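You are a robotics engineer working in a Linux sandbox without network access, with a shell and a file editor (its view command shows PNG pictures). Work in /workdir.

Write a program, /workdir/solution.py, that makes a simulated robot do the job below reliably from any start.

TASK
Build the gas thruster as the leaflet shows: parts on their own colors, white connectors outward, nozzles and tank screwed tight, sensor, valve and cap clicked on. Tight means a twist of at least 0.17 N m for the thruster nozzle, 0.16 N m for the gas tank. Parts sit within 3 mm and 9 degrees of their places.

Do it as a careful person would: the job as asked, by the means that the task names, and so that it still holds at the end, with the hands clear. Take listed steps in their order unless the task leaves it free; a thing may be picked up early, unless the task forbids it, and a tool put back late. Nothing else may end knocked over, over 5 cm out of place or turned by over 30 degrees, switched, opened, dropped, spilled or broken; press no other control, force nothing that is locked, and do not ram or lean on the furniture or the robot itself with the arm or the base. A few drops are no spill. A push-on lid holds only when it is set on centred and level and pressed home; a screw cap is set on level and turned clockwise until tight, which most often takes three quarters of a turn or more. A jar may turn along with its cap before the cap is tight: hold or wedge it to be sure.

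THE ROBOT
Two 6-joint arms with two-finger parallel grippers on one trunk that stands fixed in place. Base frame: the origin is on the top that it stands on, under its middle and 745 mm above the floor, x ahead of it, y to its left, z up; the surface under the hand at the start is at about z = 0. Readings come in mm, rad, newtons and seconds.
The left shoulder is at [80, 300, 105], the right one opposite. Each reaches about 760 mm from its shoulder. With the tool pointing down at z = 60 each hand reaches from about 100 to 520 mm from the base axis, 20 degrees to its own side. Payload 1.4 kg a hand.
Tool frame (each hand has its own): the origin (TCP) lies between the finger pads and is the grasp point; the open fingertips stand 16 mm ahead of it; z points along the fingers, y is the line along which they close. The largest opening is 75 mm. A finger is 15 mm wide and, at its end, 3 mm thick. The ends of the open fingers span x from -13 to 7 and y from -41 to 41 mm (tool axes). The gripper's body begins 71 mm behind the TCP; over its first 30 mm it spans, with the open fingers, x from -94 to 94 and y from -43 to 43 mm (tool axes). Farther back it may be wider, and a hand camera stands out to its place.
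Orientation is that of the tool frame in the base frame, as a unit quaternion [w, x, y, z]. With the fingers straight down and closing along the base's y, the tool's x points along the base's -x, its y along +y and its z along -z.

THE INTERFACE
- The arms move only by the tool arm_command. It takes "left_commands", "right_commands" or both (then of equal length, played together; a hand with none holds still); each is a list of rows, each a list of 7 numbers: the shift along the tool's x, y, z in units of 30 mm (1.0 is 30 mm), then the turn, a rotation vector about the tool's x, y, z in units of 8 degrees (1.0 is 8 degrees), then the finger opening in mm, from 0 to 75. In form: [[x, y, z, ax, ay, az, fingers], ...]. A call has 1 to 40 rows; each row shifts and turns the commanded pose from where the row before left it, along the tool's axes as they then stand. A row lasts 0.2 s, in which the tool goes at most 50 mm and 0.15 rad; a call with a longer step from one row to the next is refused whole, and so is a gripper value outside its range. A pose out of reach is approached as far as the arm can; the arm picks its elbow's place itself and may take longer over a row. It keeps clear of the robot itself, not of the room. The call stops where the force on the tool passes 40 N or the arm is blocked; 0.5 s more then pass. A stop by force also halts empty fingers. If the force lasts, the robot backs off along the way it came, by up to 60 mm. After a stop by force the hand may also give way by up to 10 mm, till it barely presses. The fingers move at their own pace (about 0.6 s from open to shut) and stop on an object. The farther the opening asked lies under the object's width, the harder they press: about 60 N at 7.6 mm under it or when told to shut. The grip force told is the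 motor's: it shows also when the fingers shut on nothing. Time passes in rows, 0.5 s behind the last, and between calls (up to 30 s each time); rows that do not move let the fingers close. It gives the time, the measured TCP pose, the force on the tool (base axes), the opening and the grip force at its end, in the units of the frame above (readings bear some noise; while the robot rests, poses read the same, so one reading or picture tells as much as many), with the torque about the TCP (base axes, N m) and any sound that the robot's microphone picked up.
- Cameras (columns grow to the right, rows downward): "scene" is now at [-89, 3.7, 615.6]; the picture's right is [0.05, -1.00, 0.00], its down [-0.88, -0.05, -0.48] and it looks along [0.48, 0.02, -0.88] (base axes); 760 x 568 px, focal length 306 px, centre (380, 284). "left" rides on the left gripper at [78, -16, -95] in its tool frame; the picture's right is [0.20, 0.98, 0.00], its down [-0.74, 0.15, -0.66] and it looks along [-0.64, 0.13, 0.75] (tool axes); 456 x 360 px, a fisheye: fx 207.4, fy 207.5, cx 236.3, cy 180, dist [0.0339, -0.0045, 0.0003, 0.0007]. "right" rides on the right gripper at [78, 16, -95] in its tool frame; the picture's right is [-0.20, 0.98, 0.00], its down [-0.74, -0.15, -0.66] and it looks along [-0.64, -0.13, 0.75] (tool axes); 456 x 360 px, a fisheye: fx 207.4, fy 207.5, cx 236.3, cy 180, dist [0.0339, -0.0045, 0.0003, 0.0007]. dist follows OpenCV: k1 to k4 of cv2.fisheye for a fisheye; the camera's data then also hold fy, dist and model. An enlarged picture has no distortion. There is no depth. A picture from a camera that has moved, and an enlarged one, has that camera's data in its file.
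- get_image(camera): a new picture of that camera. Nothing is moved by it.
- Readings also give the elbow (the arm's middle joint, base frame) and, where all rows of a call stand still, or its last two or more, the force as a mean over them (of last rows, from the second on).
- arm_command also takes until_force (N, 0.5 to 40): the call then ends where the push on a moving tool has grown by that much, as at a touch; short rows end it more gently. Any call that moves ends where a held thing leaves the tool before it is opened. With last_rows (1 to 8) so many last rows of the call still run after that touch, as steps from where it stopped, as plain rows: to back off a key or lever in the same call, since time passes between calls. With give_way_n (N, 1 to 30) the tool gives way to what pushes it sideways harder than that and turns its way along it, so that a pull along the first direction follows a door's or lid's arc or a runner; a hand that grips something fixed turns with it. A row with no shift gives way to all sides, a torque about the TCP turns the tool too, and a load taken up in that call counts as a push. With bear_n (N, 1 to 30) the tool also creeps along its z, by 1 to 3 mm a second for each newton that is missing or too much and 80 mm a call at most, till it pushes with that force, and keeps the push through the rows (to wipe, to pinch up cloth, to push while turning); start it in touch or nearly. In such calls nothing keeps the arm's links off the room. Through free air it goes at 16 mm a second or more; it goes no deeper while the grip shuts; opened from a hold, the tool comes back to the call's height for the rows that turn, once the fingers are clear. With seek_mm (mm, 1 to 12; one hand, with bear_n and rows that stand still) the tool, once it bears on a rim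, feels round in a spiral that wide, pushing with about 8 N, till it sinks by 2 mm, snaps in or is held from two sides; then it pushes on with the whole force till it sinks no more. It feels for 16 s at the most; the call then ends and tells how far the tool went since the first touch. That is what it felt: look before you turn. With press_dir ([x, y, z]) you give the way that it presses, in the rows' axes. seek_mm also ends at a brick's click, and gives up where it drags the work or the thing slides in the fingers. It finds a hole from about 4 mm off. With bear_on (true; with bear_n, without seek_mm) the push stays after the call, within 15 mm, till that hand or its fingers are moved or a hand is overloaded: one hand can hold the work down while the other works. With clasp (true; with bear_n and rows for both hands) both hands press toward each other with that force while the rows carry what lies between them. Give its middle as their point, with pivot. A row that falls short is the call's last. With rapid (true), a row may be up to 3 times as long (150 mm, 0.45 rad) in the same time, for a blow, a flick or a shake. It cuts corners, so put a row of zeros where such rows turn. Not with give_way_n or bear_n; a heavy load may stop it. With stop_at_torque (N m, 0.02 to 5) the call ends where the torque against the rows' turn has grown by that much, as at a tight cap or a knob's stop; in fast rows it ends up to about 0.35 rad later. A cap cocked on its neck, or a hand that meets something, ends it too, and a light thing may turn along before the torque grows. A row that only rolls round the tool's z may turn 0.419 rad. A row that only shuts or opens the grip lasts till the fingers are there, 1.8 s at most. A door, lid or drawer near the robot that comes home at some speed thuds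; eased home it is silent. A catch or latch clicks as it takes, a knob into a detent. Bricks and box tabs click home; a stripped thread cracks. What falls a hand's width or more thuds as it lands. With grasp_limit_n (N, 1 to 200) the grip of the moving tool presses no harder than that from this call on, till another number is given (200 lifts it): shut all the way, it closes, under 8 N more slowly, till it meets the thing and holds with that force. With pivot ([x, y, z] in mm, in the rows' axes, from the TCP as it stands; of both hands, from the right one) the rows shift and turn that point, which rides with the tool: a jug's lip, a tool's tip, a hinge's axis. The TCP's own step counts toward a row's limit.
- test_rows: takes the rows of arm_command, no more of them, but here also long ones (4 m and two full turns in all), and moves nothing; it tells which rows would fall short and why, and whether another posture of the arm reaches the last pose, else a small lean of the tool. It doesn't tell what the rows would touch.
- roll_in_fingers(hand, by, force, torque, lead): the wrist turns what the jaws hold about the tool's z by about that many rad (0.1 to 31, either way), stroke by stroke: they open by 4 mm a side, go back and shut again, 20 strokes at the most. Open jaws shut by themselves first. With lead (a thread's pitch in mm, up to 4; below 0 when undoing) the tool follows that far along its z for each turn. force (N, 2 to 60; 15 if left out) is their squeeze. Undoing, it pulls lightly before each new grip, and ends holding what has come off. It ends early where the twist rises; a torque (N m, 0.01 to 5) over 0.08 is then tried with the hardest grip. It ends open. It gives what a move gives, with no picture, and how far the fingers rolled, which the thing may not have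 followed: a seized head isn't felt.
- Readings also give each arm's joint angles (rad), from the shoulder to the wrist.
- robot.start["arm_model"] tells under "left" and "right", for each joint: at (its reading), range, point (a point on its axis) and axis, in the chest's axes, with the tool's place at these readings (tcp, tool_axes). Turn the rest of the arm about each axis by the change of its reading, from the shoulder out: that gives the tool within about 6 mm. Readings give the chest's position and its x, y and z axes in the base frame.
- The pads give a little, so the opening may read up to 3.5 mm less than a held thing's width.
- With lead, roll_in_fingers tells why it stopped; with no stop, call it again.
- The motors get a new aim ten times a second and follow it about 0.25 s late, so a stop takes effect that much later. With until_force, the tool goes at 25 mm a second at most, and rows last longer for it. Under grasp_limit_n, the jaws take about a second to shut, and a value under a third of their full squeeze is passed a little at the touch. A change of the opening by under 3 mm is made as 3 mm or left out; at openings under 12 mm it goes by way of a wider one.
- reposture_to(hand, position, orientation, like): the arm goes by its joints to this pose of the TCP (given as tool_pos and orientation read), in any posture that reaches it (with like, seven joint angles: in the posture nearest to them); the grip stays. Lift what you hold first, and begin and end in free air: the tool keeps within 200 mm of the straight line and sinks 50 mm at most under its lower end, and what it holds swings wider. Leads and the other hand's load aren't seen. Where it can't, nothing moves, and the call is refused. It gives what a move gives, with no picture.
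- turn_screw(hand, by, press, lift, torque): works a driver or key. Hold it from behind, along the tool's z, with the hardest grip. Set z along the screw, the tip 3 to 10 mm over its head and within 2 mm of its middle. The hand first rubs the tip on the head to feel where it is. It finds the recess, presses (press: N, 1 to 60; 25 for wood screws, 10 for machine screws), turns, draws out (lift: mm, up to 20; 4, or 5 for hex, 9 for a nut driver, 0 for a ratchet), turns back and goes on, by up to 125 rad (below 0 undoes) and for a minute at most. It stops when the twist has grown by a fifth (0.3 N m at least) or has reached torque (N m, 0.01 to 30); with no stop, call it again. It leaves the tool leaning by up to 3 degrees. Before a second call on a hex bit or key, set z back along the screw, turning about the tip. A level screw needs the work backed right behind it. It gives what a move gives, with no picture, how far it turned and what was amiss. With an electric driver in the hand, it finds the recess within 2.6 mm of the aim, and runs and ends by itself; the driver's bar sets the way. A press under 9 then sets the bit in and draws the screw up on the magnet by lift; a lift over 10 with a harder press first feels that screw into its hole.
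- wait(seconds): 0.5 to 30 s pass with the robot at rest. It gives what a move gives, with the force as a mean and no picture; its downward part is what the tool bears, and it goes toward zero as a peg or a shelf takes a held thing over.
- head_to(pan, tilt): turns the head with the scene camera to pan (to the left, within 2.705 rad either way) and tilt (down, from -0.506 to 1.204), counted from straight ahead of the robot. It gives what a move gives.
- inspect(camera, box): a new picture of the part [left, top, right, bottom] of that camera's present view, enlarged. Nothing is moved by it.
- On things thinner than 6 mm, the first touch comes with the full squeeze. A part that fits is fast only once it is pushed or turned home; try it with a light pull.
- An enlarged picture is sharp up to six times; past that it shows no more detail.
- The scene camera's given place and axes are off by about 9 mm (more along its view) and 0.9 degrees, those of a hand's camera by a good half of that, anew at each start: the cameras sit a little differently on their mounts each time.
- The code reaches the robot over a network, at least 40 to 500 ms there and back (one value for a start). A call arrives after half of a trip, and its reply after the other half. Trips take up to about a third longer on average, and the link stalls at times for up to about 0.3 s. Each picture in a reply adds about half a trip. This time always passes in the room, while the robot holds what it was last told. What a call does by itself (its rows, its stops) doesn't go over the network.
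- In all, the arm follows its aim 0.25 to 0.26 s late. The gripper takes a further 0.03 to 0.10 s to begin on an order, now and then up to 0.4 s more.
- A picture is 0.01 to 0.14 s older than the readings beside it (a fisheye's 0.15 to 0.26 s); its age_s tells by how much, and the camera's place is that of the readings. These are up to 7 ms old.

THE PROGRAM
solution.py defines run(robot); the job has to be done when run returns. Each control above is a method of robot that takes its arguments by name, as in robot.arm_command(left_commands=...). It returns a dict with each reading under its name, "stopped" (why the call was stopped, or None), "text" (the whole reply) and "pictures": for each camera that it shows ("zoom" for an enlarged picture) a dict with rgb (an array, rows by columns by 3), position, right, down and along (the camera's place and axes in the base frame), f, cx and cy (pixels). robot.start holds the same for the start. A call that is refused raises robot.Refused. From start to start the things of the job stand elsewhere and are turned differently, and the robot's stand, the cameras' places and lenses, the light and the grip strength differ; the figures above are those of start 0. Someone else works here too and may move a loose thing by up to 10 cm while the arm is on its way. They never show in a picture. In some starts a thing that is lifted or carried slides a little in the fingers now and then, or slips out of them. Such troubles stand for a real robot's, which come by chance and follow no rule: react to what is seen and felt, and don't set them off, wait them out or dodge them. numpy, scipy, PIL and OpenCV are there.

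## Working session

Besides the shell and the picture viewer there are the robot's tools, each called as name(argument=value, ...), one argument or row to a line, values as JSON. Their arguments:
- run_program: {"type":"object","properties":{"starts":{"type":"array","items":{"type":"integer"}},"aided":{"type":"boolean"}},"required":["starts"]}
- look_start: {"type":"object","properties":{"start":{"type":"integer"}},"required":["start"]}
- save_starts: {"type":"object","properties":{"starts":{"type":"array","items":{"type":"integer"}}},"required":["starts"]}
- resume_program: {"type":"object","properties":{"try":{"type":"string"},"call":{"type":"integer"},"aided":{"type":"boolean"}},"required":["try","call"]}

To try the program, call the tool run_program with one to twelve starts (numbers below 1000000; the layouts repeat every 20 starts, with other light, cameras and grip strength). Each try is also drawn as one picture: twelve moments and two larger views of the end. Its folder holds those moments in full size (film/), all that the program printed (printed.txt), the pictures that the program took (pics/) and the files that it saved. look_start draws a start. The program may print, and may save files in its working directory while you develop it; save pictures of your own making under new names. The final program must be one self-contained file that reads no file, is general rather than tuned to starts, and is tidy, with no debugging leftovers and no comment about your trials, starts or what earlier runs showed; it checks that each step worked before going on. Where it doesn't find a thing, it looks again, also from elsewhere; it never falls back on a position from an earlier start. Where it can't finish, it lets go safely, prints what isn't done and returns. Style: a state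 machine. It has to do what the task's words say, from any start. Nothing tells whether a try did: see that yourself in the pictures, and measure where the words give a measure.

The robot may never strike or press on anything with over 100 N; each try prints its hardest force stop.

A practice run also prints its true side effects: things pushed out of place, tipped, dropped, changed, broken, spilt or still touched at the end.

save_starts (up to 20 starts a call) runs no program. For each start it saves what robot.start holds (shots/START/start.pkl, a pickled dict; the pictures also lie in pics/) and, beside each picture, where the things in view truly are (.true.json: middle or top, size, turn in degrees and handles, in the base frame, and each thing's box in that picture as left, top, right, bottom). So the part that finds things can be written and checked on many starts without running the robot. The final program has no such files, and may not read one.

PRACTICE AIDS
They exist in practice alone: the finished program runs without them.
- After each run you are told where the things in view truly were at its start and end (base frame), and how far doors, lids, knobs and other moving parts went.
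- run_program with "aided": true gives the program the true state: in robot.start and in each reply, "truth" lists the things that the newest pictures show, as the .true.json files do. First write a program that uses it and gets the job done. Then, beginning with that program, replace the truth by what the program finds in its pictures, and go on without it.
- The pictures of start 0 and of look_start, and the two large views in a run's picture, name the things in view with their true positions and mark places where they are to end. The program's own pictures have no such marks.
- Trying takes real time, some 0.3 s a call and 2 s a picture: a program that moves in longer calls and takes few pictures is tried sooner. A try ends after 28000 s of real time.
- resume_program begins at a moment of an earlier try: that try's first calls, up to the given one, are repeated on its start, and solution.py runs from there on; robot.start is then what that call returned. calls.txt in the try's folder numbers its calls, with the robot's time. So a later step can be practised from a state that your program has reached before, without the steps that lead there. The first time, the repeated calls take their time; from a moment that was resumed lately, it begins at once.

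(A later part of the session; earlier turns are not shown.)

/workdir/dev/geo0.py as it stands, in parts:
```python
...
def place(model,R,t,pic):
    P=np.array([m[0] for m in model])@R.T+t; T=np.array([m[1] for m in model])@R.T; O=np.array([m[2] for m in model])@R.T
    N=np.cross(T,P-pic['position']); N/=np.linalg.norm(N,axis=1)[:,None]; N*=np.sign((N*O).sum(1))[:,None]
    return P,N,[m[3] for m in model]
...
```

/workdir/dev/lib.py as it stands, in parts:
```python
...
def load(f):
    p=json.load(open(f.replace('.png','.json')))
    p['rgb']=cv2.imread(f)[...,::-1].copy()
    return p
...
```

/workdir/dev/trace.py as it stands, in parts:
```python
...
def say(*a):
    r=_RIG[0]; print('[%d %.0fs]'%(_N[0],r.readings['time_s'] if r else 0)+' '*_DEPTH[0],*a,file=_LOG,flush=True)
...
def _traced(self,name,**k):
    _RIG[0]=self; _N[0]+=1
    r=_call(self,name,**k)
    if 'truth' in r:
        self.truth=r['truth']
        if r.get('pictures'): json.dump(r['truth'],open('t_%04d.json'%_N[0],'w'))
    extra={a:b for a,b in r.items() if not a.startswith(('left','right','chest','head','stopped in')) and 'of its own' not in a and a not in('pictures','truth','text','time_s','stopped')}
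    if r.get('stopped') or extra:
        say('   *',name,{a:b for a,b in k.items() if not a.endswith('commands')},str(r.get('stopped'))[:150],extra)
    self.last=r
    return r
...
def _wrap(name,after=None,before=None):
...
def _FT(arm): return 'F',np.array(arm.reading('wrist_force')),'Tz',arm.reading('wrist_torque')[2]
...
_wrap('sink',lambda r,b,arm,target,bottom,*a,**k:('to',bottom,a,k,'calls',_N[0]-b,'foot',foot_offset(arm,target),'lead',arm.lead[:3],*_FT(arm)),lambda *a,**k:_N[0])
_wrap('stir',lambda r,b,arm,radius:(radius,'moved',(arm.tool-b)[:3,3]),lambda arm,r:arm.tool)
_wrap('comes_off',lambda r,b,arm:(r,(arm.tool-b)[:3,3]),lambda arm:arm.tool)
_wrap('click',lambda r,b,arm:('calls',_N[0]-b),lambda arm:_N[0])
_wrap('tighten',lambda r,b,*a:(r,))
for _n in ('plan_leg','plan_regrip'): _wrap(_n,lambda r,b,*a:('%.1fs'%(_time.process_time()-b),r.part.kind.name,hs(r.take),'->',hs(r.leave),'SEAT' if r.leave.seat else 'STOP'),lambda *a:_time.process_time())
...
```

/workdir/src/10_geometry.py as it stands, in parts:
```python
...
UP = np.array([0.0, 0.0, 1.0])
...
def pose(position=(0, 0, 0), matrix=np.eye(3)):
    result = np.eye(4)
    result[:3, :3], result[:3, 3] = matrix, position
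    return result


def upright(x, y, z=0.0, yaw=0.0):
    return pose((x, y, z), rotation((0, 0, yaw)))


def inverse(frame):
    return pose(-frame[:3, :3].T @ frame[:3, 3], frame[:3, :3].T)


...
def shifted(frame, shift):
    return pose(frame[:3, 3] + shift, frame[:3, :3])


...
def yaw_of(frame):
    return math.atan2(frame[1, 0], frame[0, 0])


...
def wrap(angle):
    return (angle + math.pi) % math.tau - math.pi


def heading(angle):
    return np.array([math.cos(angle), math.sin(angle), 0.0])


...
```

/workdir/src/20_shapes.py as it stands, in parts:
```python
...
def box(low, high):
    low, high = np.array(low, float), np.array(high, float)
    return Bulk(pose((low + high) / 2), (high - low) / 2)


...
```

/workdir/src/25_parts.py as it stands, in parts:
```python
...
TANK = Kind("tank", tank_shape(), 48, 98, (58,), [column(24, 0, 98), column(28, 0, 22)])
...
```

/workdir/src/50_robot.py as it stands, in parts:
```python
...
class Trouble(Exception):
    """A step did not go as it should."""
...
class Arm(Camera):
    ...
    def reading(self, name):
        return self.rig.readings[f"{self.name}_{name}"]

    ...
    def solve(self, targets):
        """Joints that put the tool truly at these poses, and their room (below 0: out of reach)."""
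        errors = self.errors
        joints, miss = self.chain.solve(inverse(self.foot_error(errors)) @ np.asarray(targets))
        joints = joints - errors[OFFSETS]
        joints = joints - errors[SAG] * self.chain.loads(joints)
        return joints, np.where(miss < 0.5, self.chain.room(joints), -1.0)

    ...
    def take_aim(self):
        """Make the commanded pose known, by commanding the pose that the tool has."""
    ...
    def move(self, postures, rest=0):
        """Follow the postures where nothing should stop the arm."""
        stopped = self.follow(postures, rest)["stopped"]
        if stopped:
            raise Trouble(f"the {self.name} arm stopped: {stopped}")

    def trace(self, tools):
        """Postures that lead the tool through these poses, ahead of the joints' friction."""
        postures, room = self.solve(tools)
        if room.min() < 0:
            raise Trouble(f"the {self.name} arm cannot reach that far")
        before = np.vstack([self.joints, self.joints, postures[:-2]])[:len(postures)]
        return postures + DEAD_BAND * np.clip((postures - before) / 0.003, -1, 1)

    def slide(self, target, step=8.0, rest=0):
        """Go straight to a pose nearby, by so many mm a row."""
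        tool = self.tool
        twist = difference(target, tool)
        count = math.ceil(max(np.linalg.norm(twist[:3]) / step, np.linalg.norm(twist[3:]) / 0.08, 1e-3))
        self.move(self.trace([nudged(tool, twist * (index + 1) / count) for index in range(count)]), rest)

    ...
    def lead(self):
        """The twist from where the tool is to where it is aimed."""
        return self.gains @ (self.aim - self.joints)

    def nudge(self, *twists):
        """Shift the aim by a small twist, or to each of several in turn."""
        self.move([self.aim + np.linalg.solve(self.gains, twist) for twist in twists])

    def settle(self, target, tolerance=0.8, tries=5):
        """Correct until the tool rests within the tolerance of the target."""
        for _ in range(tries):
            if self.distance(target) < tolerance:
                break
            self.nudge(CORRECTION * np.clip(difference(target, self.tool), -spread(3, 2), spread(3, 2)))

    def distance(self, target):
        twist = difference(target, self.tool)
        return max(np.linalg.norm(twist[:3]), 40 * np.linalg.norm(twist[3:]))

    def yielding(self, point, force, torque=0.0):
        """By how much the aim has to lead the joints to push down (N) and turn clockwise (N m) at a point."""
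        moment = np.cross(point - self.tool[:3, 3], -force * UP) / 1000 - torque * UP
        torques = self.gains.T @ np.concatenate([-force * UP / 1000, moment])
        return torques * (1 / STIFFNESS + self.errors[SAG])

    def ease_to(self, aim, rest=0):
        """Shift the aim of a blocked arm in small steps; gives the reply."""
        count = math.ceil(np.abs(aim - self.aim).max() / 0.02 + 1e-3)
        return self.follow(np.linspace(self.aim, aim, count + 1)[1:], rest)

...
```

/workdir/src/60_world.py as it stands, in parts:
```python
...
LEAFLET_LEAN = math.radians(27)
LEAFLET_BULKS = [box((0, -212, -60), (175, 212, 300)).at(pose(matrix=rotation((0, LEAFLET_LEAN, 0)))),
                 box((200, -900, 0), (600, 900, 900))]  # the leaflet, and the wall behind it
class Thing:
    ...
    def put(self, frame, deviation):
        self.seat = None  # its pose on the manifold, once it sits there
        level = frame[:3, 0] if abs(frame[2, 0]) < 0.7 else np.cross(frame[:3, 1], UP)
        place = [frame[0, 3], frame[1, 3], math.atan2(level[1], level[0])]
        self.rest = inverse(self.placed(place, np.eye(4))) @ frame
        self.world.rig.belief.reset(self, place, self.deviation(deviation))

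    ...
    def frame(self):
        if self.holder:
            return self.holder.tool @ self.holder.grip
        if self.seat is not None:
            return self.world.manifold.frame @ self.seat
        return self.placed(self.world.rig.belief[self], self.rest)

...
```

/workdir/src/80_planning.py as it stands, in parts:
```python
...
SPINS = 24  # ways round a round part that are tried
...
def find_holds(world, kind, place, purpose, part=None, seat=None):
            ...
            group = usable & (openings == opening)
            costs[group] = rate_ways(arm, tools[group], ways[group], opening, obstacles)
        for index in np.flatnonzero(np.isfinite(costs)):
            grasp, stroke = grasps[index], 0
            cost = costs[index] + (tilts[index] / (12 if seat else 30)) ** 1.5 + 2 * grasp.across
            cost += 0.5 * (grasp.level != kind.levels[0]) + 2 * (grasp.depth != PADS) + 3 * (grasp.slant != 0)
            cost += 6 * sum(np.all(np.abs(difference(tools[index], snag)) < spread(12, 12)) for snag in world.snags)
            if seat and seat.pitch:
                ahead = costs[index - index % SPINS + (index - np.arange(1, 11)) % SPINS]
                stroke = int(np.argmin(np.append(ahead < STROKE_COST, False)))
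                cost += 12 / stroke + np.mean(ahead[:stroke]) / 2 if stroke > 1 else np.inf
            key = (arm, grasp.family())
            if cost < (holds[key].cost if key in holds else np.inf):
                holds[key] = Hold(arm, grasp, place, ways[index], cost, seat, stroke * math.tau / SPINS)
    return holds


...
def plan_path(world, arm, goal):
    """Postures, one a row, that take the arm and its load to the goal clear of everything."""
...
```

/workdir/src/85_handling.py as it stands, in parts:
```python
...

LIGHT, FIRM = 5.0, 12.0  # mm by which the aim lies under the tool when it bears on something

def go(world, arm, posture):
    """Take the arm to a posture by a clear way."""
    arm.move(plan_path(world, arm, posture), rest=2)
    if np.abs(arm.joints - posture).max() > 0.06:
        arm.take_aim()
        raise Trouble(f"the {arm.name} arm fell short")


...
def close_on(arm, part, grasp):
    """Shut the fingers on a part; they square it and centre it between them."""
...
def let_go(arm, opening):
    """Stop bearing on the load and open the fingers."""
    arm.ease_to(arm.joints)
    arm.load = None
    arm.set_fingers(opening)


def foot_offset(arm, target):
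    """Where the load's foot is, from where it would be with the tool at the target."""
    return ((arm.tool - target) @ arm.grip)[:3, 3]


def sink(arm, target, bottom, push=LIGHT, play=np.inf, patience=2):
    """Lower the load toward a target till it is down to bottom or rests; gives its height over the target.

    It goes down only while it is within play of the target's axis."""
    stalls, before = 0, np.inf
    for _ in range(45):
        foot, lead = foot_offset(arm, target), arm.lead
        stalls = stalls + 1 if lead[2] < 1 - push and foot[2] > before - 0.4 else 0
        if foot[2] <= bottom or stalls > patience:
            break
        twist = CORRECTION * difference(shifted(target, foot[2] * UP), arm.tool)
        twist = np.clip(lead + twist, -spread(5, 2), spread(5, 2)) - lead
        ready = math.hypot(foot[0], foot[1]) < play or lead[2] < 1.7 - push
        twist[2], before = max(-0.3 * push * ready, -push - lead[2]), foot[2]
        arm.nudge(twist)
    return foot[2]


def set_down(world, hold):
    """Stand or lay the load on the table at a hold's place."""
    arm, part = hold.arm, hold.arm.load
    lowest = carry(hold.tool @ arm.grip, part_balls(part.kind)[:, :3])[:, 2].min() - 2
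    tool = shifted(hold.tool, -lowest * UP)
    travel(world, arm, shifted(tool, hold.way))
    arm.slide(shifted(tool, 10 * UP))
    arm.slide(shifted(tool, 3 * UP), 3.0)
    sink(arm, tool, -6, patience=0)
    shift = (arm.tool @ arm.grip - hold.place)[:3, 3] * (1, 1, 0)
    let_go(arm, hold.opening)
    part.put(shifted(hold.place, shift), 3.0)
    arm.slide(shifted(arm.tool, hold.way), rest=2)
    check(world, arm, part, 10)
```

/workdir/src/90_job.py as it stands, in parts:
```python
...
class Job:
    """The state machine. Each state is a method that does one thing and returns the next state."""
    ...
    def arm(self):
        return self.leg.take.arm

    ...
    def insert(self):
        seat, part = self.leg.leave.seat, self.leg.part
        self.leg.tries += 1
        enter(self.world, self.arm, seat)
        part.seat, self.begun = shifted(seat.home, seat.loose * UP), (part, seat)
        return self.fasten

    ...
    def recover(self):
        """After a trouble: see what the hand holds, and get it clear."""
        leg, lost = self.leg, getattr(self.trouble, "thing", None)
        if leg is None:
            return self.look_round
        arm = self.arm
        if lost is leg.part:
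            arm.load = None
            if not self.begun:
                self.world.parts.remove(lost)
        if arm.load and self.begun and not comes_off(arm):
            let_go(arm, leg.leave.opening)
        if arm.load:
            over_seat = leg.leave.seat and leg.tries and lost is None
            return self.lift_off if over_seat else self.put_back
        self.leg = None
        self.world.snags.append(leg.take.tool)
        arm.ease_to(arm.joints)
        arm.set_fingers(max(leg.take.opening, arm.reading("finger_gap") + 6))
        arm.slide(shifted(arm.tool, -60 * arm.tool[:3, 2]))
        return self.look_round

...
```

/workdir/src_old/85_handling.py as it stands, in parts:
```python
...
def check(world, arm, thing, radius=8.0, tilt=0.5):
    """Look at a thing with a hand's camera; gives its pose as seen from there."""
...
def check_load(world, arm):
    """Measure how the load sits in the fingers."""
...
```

View /workdir/pics/a.png

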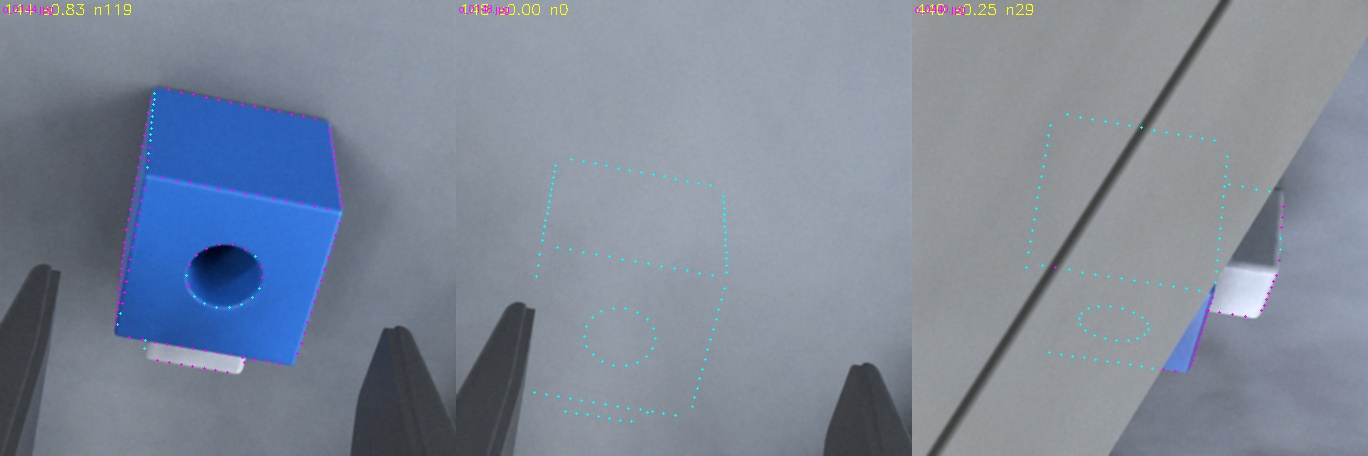

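```bash
cd /workdir; cat > src/87_fitting.py <<'E'
# ---------------------------------------------------------------- fitting

CLICK_FORCES = (11, 17, 23, 28, 32)  # N
THREAD = 4 * math.tau  # from the first bite until a nozzle or the tank is tight
FINE_TURN = math.radians(7)
RESISTING, TIGHT = 0.18, 0.31  # N m as it is read, which is with up to 0.11 of the joints' friction


def seated_tool(arm, manifold, seat):
    return manifold @ seat.home @ inverse(arm.grip)


def line_up(world, arm, seat):
    """Hold the load over its seat and look at both; gives the tool's pose with the load at home."""
    for _ in range(3):
        check_load(arm)
        target = seated_tool(arm, check(world, arm, world.manifold, 12), seat)
        if arm.distance(shifted(target, seat.entry * UP)) < 6:
            break
        arm.slide(shifted(target, seat.entry * UP), rest=2)
    return target


def wiggle(arm, target, reach):
    """Bear lightly and lead the load to and fro across the target, so that it drops into place."""
    middle = np.array([*-(foot_offset(arm, target) + arm.lead[:3])[:2], -TOUCH - arm.lead[2]])
    corners = [middle, *(middle + reach * heading(reach + 2.42 * index) for index in range(7)), middle]
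    arm.nudge(*[np.array([*point, 0, 0, 0]) for first, last in zip(corners, corners[1:])
                for point in np.linspace(first, last, 4)[1:]])


def enter(world, arm, seat):
    """Lower the load onto its stem or stud, or into its bore, as far as it goes freely."""
    target = line_up(world, arm, seat)
    hover = shifted(target, (seat.guide + 3.5) * UP)
    arm.slide(hover, 4.0)
    arm.settle(hover, 0.6, 3)
    height, reach = sink(arm, target, seat.loose - 7, first=8), 7.0
    while height > seat.loose + 2.5:
        if reach > 10:
            if height < seat.loose + 4:
                break
            raise Trouble(f"the {seat.kind.name} sticks {height:.0f} mm over its seat")
        wiggle(arm, target, reach)
        if foot_offset(arm, target)[2] < height - 1.3:
            target = shifted(target, foot_offset(arm, target) * (1, 1, 0))
            height, reach = sink(arm, target, seat.loose - 7), 7.0
        else:
            reach += 1.0


def comes_off(arm):
    """Try the load with a light pull; if it follows, it stays lifted."""
    arm.ease_to(arm.joints)
    tool, joints = arm.tool, arm.joints
    arm.slide(shifted(tool, 6 * UP), 2.0, rest=1)
    if arm.tool[2, 3] > tool[2, 3] + 3:
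        return True
    arm.ease_to(joints)
    return False


def click(arm):
    """Press the load home, harder by degrees, until it is heard to snap."""
    joints, foot = arm.joints, arm.load.frame[:3, 3]
    for force in CLICK_FORCES:
        reply = arm.ease_to(joints + arm.yielding(foot, force), rest=2)
        snapped = "snap" in str(reply.get("heard"))
        if snapped or reply["stopped"]:
            break
    arm.ease_to(joints)
    if not snapped:
        raise Trouble(f"the {arm.load.kind.name} does not click")


class Stroke:
    """The tool's way clockwise round the axis of the part that it holds."""

    def __init__(self, arm, hold):
        self.arm, self.part, self.length, self.pitch = arm, arm.load, hold.stroke, hold.seat.pitch
        self.axis, self.start = self.part.frame[:3, 3], shifted(arm.tool, -self.drop)
        self.swept = 0.0

    @property
    def drop(self):
        return -self.pitch * min(self.part.screwed, THREAD) / math.tau * UP

    def postures(self, angle, depth=0.0):
        turns = np.linspace(self.swept, angle, math.ceil(abs(angle - self.swept) / 0.14 + 1e-3) + 1)[1:]
        return self.arm.trace([pose(self.axis + self.drop - depth * UP) @ upright(0, 0, 0, -turn)
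                               @ pose(-self.axis) @ self.start for turn in turns])

    def advance(self, step, depth=0.0, force=0.0):
        """Turn the part on, aiming some mm too deep or bearing down with a force; gives the twist."""
        angle = min(self.swept + step, self.length + 0.5 * FINE_TURN)
        postures = self.postures(angle, depth) + self.arm.yielding(self.axis, force)
        if np.abs(postures[0] - self.arm.aim)[:5].max() > 0.04:
            self.arm.ease_to(self.arm.joints + self.arm.yielding(self.axis, force))
        self.arm.move(postures, rest=2 * (force > 0))
        swept = angle + wrap(-yaw_of(self.arm.tool @ inverse(self.start)) - angle)
        self.part.screwed, self.swept = self.part.screwed + swept - self.swept, swept
        return self.arm.reading("wrist_torque")[2]

    def begin_again(self, hold):
        """Open the fingers, turn back and grip anew."""
        let_go(self.arm, hold.opening)
        self.arm.move(self.postures(0.0))
        self.swept = 0.0
        close_on(self.arm, self.part, hold.grasp)


def screw(arm, hold):
    """Turn the load down its thread: by whole strokes at first, then in steps until it holds fast.

    Toward the end the hand bears down, so that the manifold does not turn along."""
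    arm.ease_to(arm.joints)
    part, stroke, firm = arm.load, Stroke(arm, hold), 0
    force = 3.0 if part.kind is TANK else 9.0
    while part.screwed < THREAD + 1.5 * math.tau:
        left = THREAD - part.screwed
        if stroke.swept > stroke.length - FINE_TURN:
            stroke.begin_again(hold)
        elif part.screwed < 2:
            stroke.advance(stroke.length, depth=7)
            if part.screwed >= 2 and comes_off(arm):
                raise Trouble(f"the thread of the {part.kind.name} does not take")
        elif left > 1.2 * math.tau:
            stroke.advance(stroke.length, depth=2)
        else:
            twist = stroke.advance(0.7 * FINE_TURN if firm else max(left / 5, FINE_TURN), force=force)
            firm = firm + (1 if twist > TIGHT else 0.1) if twist > RESISTING else 0
            if firm >= 2:
                return
    raise Trouble(f"the {part.kind.name} does not come tight")


E
python3 - <<'E'
import re
p='/workdir/src/85_handling.py'; s=open(p).read()
a=s.index('def sink('); b=s.index('def set_down(')
s=s[:a]+'''def sink(arm, target, bottom, first=11):
    """Lower the load straight down until it rests, or to bottom; gives its height over the target."""
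    for step in itertools.chain([first], itertools.repeat(11, 8)):
        aimed = foot_offset(arm, target)[2] + arm.lead[2]
        drop = min(step, aimed - bottom)
        if drop < 0.5:
            break
        arm.nudge(*[np.array([0, 0, -part, 0, 0, 0]) for part in np.linspace(0, drop, math.ceil(drop / 3) + 1)[1:]])
        if arm.lead[2] < -TOUCH:
            break
    return foot_offset(arm, target)[2]


'''+s[b:]
s=s.replace('LIGHT, FIRM = 5.0, 12.0  # mm by which the aim lies under the tool when it bears on something','TOUCH = 3.0  # mm by which the aim lies under the tool when it bears lightly on something')
s=s.replace('''    arm.slide(shifted(tool, 10 * UP))
    arm.slide(shifted(tool, 3 * UP), 3.0)
    sink(arm, tool, -6, patience=0)
''','''    arm.slide(shifted(tool, 5 * UP), 6.0)
    sink(arm, tool, -9)
''')
s=s.replace('''    arm.move(plan_path(world, arm, posture), rest=2)
    if np.abs(arm.joints - posture).max() > 0.06:
        arm.take_aim()
        raise''','''    arm.move(plan_path(world, arm, posture), rest=2)
    arm.aim_known = False
    if np.abs(arm.joints - posture).max() > 0.06:
        raise''')
s=s.replace('''def foot_offset(''','''def withdraw(arm):
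    """Draw the hand back from whatever is near its fingers, as far as the arm can."""
    tool = arm.tool
    for way in (-50 * tool[:3, 2] + 15 * UP, -30 * tool[:3, 2]):
        if tool[2, 3] < 150 and arm.solve([shifted(tool, way)])[1][0] > 0.02:
            return arm.slide(shifted(tool, way))


def foot_offset(''')
open(p,'w').write(s)
p='/workdir/src/90_job.py'; s=open(p).read()
s=s.replace("        arm.slide(shifted(arm.tool, -60 * arm.tool[:3, 2]))\n","        withdraw(arm)\n")
s=s.replace("part.seat, self.begun = shifted(seat.home, seat.loose * UP), (part, seat)","part.seat, part.screwed, self.begun = shifted(seat.home, seat.loose * UP), 0.0, (part, seat)")
open(p,'w').write(s)
p='/workdir/src/60_world.py'; s=open(p).read()
s=s.replace("        self.seat = None  # its pose on the manifold, once it sits there\n","        self.seat = None  # its pose on the manifold, once it sits there\n        self.screwed = 0.0  # how far it has been turned down its thread\n")
s=s.replace("box((0, -212, -60), (175, 212, 300))","box((-12, -228, -60), (175, 228, 312))")
open(p,'w').write(s)
p='/workdir/src/80_planning.py'; s=open(p).read()
s=s.replace("(index - np.arange(1, 11)) % SPINS","(index - np.arange(1, 15)) % SPINS")
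s=s.replace("cost += 12 / stroke","cost += 16 / stroke")
open(p,'w').write(s)
p='/workdir/dev/trace.py'; s=open(p).read()
s=s.replace("_wrap('stir',lambda r,b,arm,radius:(radius,'moved',(arm.tool-b)[:3,3]),lambda arm,r:arm.tool)","_wrap('wiggle',lambda r,b,arm,target,reach:(reach,'foot',foot_offset(arm,target),'lead',arm.lead[:3]))")
s=s.replace("_wrap('tighten',lambda r,b,*a:(r,))","""_adv=Stroke.advance
def _advance(self,step,**k):
    b=self.arm.tool; s=self.swept; r=_adv(self,step,**k)
    say('  turn %.0f/%.0f total %.0f'%(np.degrees(self.swept-s),np.degrees(step),np.degrees(self.part.screwed)),'moved',(self.arm.tool-b)[:3,3],'lag %.1f'%np.degrees(self.arm.lead[5]),*_FT(self.arm)); return r
Stroke.advance=_advance""")
s=s.replace("if r.get('stopped') or extra:","extra.pop('taken',0)\n    if r.get('stopped') or extra:")
open(p,'w').write(s)
E
cat > dev/short.py <<'E'

_init=Job.__init__
def _short(self,robot):
    _init(self,robot); self.pick=True
Job.__init__=_short
_verify=Job.verify
def _verify_(self):
    part,seat=self.begun; r=_verify(self)
    if not seat.kind.round:
        self.steps=[s for s in self.steps if s[0].kind.round]
        self.steps[0]=[s for s in self.steps[0] if np.allclose(s.home[:2,3],seat.home[:2,3])]
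    return r
Job.verify=_verify_
E
dev/mk.sh dev/aid.py dev/trace.py dev/stub.py dev/short.py; (top -b -d 20 -n 40 -w 200 | grep -E "^top|python" | cut -c1-110 > /tmp/top.txt 2>&1 &)
```

```text
2068 solution.py
```

run_program(
  starts=[9,10],
  aided=true,
)

```text
start 9: the program ran to its end; ended at 752 s after 479 calls; force stops 1, the hardest at 40 N; side effects: none; picture: runs/020_start9/film.png
truly, at the start (base frame, mm): thruster manifold middle [386.0, -145.0, 24.0], turned -42.0 degrees; blue valve coil middle [231.0, -144.0, 12.0], turned -80.0 degrees; blue valve coil middle [70.0, -109.0, 12.0], turned -109.0 degrees; green valve coil middle [308.0, -263.0, 12.0], turned 158.0 degrees; green valve coil middle [487.0, -409.0, 12.0], turned -62.0 degrees; bronze filter middle [144.0, -96.0, 18.0], turned 174.0 degrees; heater collar middle [525.0, -330.0, 14.0], turned -20.0 degrees; thruster nozzle middle [260.0, 27.0, 17.0], turned 42.0 degrees; thruster nozzle middle [114.0, -64.0, 17.0], turned -169.0 degrees; thruster nozzle middle [592.0, -202.0, 17.0], turned -74.0 degrees; thruster nozzle middle [642.0, -271.0, 17.0], turned -51.0 degrees; gas tank middle [721.0, -239.0, 49.0], turned 153.0 degrees; pressure sensor middle [347.0, -8.0, 17.0], turned -144.0 degrees; relief valve middle [254.0, -204.0, 14.0], turned -172.0 degrees; fill port cap middle [562.0, -149.0, 10.0], turned 69.0 degrees; leaflet middle [549.0, 58.0, 133.0], turned -46.0 degrees
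truly, at the end (base frame, mm): thruster manifold middle [385.0, -149.0, 24.0], turned -47.0 degrees; blue valve coil middle [308.0, -130.0, 26.0], turned 132.0 degrees; blue valve coil middle [70.0, -109.0, 12.0], turned -109.0 degrees; green valve coil middle [308.0, -263.0, 12.0], turned 158.0 degrees; green valve coil middle [487.0, -409.0, 12.0], turned -62.0 degrees; heater collar middle [385.0, -149.0, 50.0], turned 162.0 degrees; thruster nozzle middle [260.0, 27.0, 17.0], turned 42.0 degrees; thruster nozzle middle [310.0, -133.0, 55.0], turned -156.0 degrees; thruster nozzle middle [592.0, -202.0, 17.0], turned -74.0 degrees; thruster nozzle middle [614.0, -279.0, 12.0], turned -73.0 degrees; gas tank middle [385.0, -149.0, 63.0], turned -107.0 degrees; pressure sensor middle [335.0, -169.0, 31.0], turned 57.0 degrees; relief valve middle [422.0, -115.0, 28.0], turned -123.0 degrees; fill port cap middle [361.0, -197.0, 24.0], turned -3.0 degrees; leaflet middle [549.0, 58.0, 133.0], turned -46.0 degrees
Trouble: the blue coil is not where it was.
Trouble: the valve sticks 8 mm over its seat.
The thruster is built.

start 10: the program ran to its end; ended at 463 s after 312 calls; force stops 0; side effects: th manifold is still touched; picture: runs/020_start10/film.png
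truly, at the start (base frame, mm): thruster manifold middle [228.0, 195.0, 24.0], turned 169.0 degrees; blue valve coil middle [626.0, 140.0, 12.0], turned 111.0 degrees; blue valve coil middle [404.0, 260.0, 12.0], turned 46.0 degrees; green valve coil middle [350.0, 312.0, 12.0], turned 37.0 degrees; green valve coil middle [92.0, -77.0, 12.0], turned -4.0 degrees; bronze filter middle [455.0, 375.0, 18.0], turned -139.0 degrees; heater collar middle [8.0, -120.0, 14.0], turned -68.0 degrees; thruster nozzle middle [513.0, 250.0, 17.0], turned 102.0 degrees; thruster nozzle middle [447.0, 297.0, 17.0], turned -53.0 degrees; thruster nozzle middle [213.0, -92.0, 17.0], turned -132.0 degrees; thruster nozzle middle [246.0, -3.0, 17.0], turned 42.0 degrees; gas tank middle [117.0, 23.0, 49.0], turned 25.0 degrees; pressure sensor middle [463.0, 132.0, 17.0], turned 65.0 degrees; relief valve middle [625.0, 228.0, 14.0], turned -73.0 degrees; fill port cap middle [391.0, 139.0, 10.0], turned -26.0 degrees; leaflet middle [458.0, -77.0, 133.0], turned -134.0 degrees
truly, at the end (base frame, mm): thruster manifold middle [227.0, 201.0, 24.0], turned 164.0 degrees; blue valve coil middle [626.0, 140.0, 12.0], turned 111.0 degrees; blue valve coil middle [302.0, 225.0, 26.0], turned -17.0 degrees; green valve coil middle [350.0, 312.0, 12.0], turned 37.0 degrees; green valve coil middle [92.0, -77.0, 12.0], turned -4.0 degrees; bronze filter middle [455.0, 375.0, 18.0], turned -139.0 degrees; heater collar middle [8.0, -120.0, 14.0], turned -68.0 degrees; thruster nozzle middle [513.0, 250.0, 17.0], turned 102.0 degrees; thruster nozzle middle [447.0, 297.0, 17.0], turned -53.0 degrees; thruster nozzle middle [213.0, -92.0, 17.0], turned -132.0 degrees; gas tank middle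 [117.0, 23.0, 49.0], turned 25.0 degrees; pressure sensor middle [259.0, 244.0, 31.0], turned -77.0 degrees; relief valve middle [213.0, 153.0, 28.0], turned -90.0 degrees; fill port cap middle [222.0, 255.0, 24.0], turned 105.0 degrees; leaflet middle [458.0, -77.0, 133.0], turned -134.0 degrees
Trouble: arm_command was refused: row 1 steps farther than a row can; nothing moved.
Trouble: arm_command was refused: row 1 steps farther than a row can; nothing moved.
Trouble: arm_command was refused: row 1 steps farther than a row can; nothing moved.
Trouble: arm_command was refused: row 1 steps farther than a row can; nothing moved.
Trouble: arm_command was refused: row 1 steps farther than a row can; nothing moved.
Trouble: arm_command was refused: row 1 steps farther than a row can; nothing moved.
Trouble: arm_command was refused: row 1 steps farther than a row can; nothing moved.
Trouble: arm_command was refused: row 1 steps farther than a row can; nothing moved.
Trouble: arm_command was refused: row 1 steps farther than a row can; nothing moved.
Trouble: arm_command was refused: row 1 steps farther than a row can; nothing moved.
Trouble: arm_command was refused: row 1 steps farther than a row can; nothing moved.
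Trouble: arm_command was refused: row 1 steps farther than a row can; nothing moved.
Trouble: arm_command was refused: row 1 steps farther than a row can; nothing moved.
Trouble: arm_command was refused: row 1 steps farther than a row can; nothing moved.
Not done: filter, tank, collar
```

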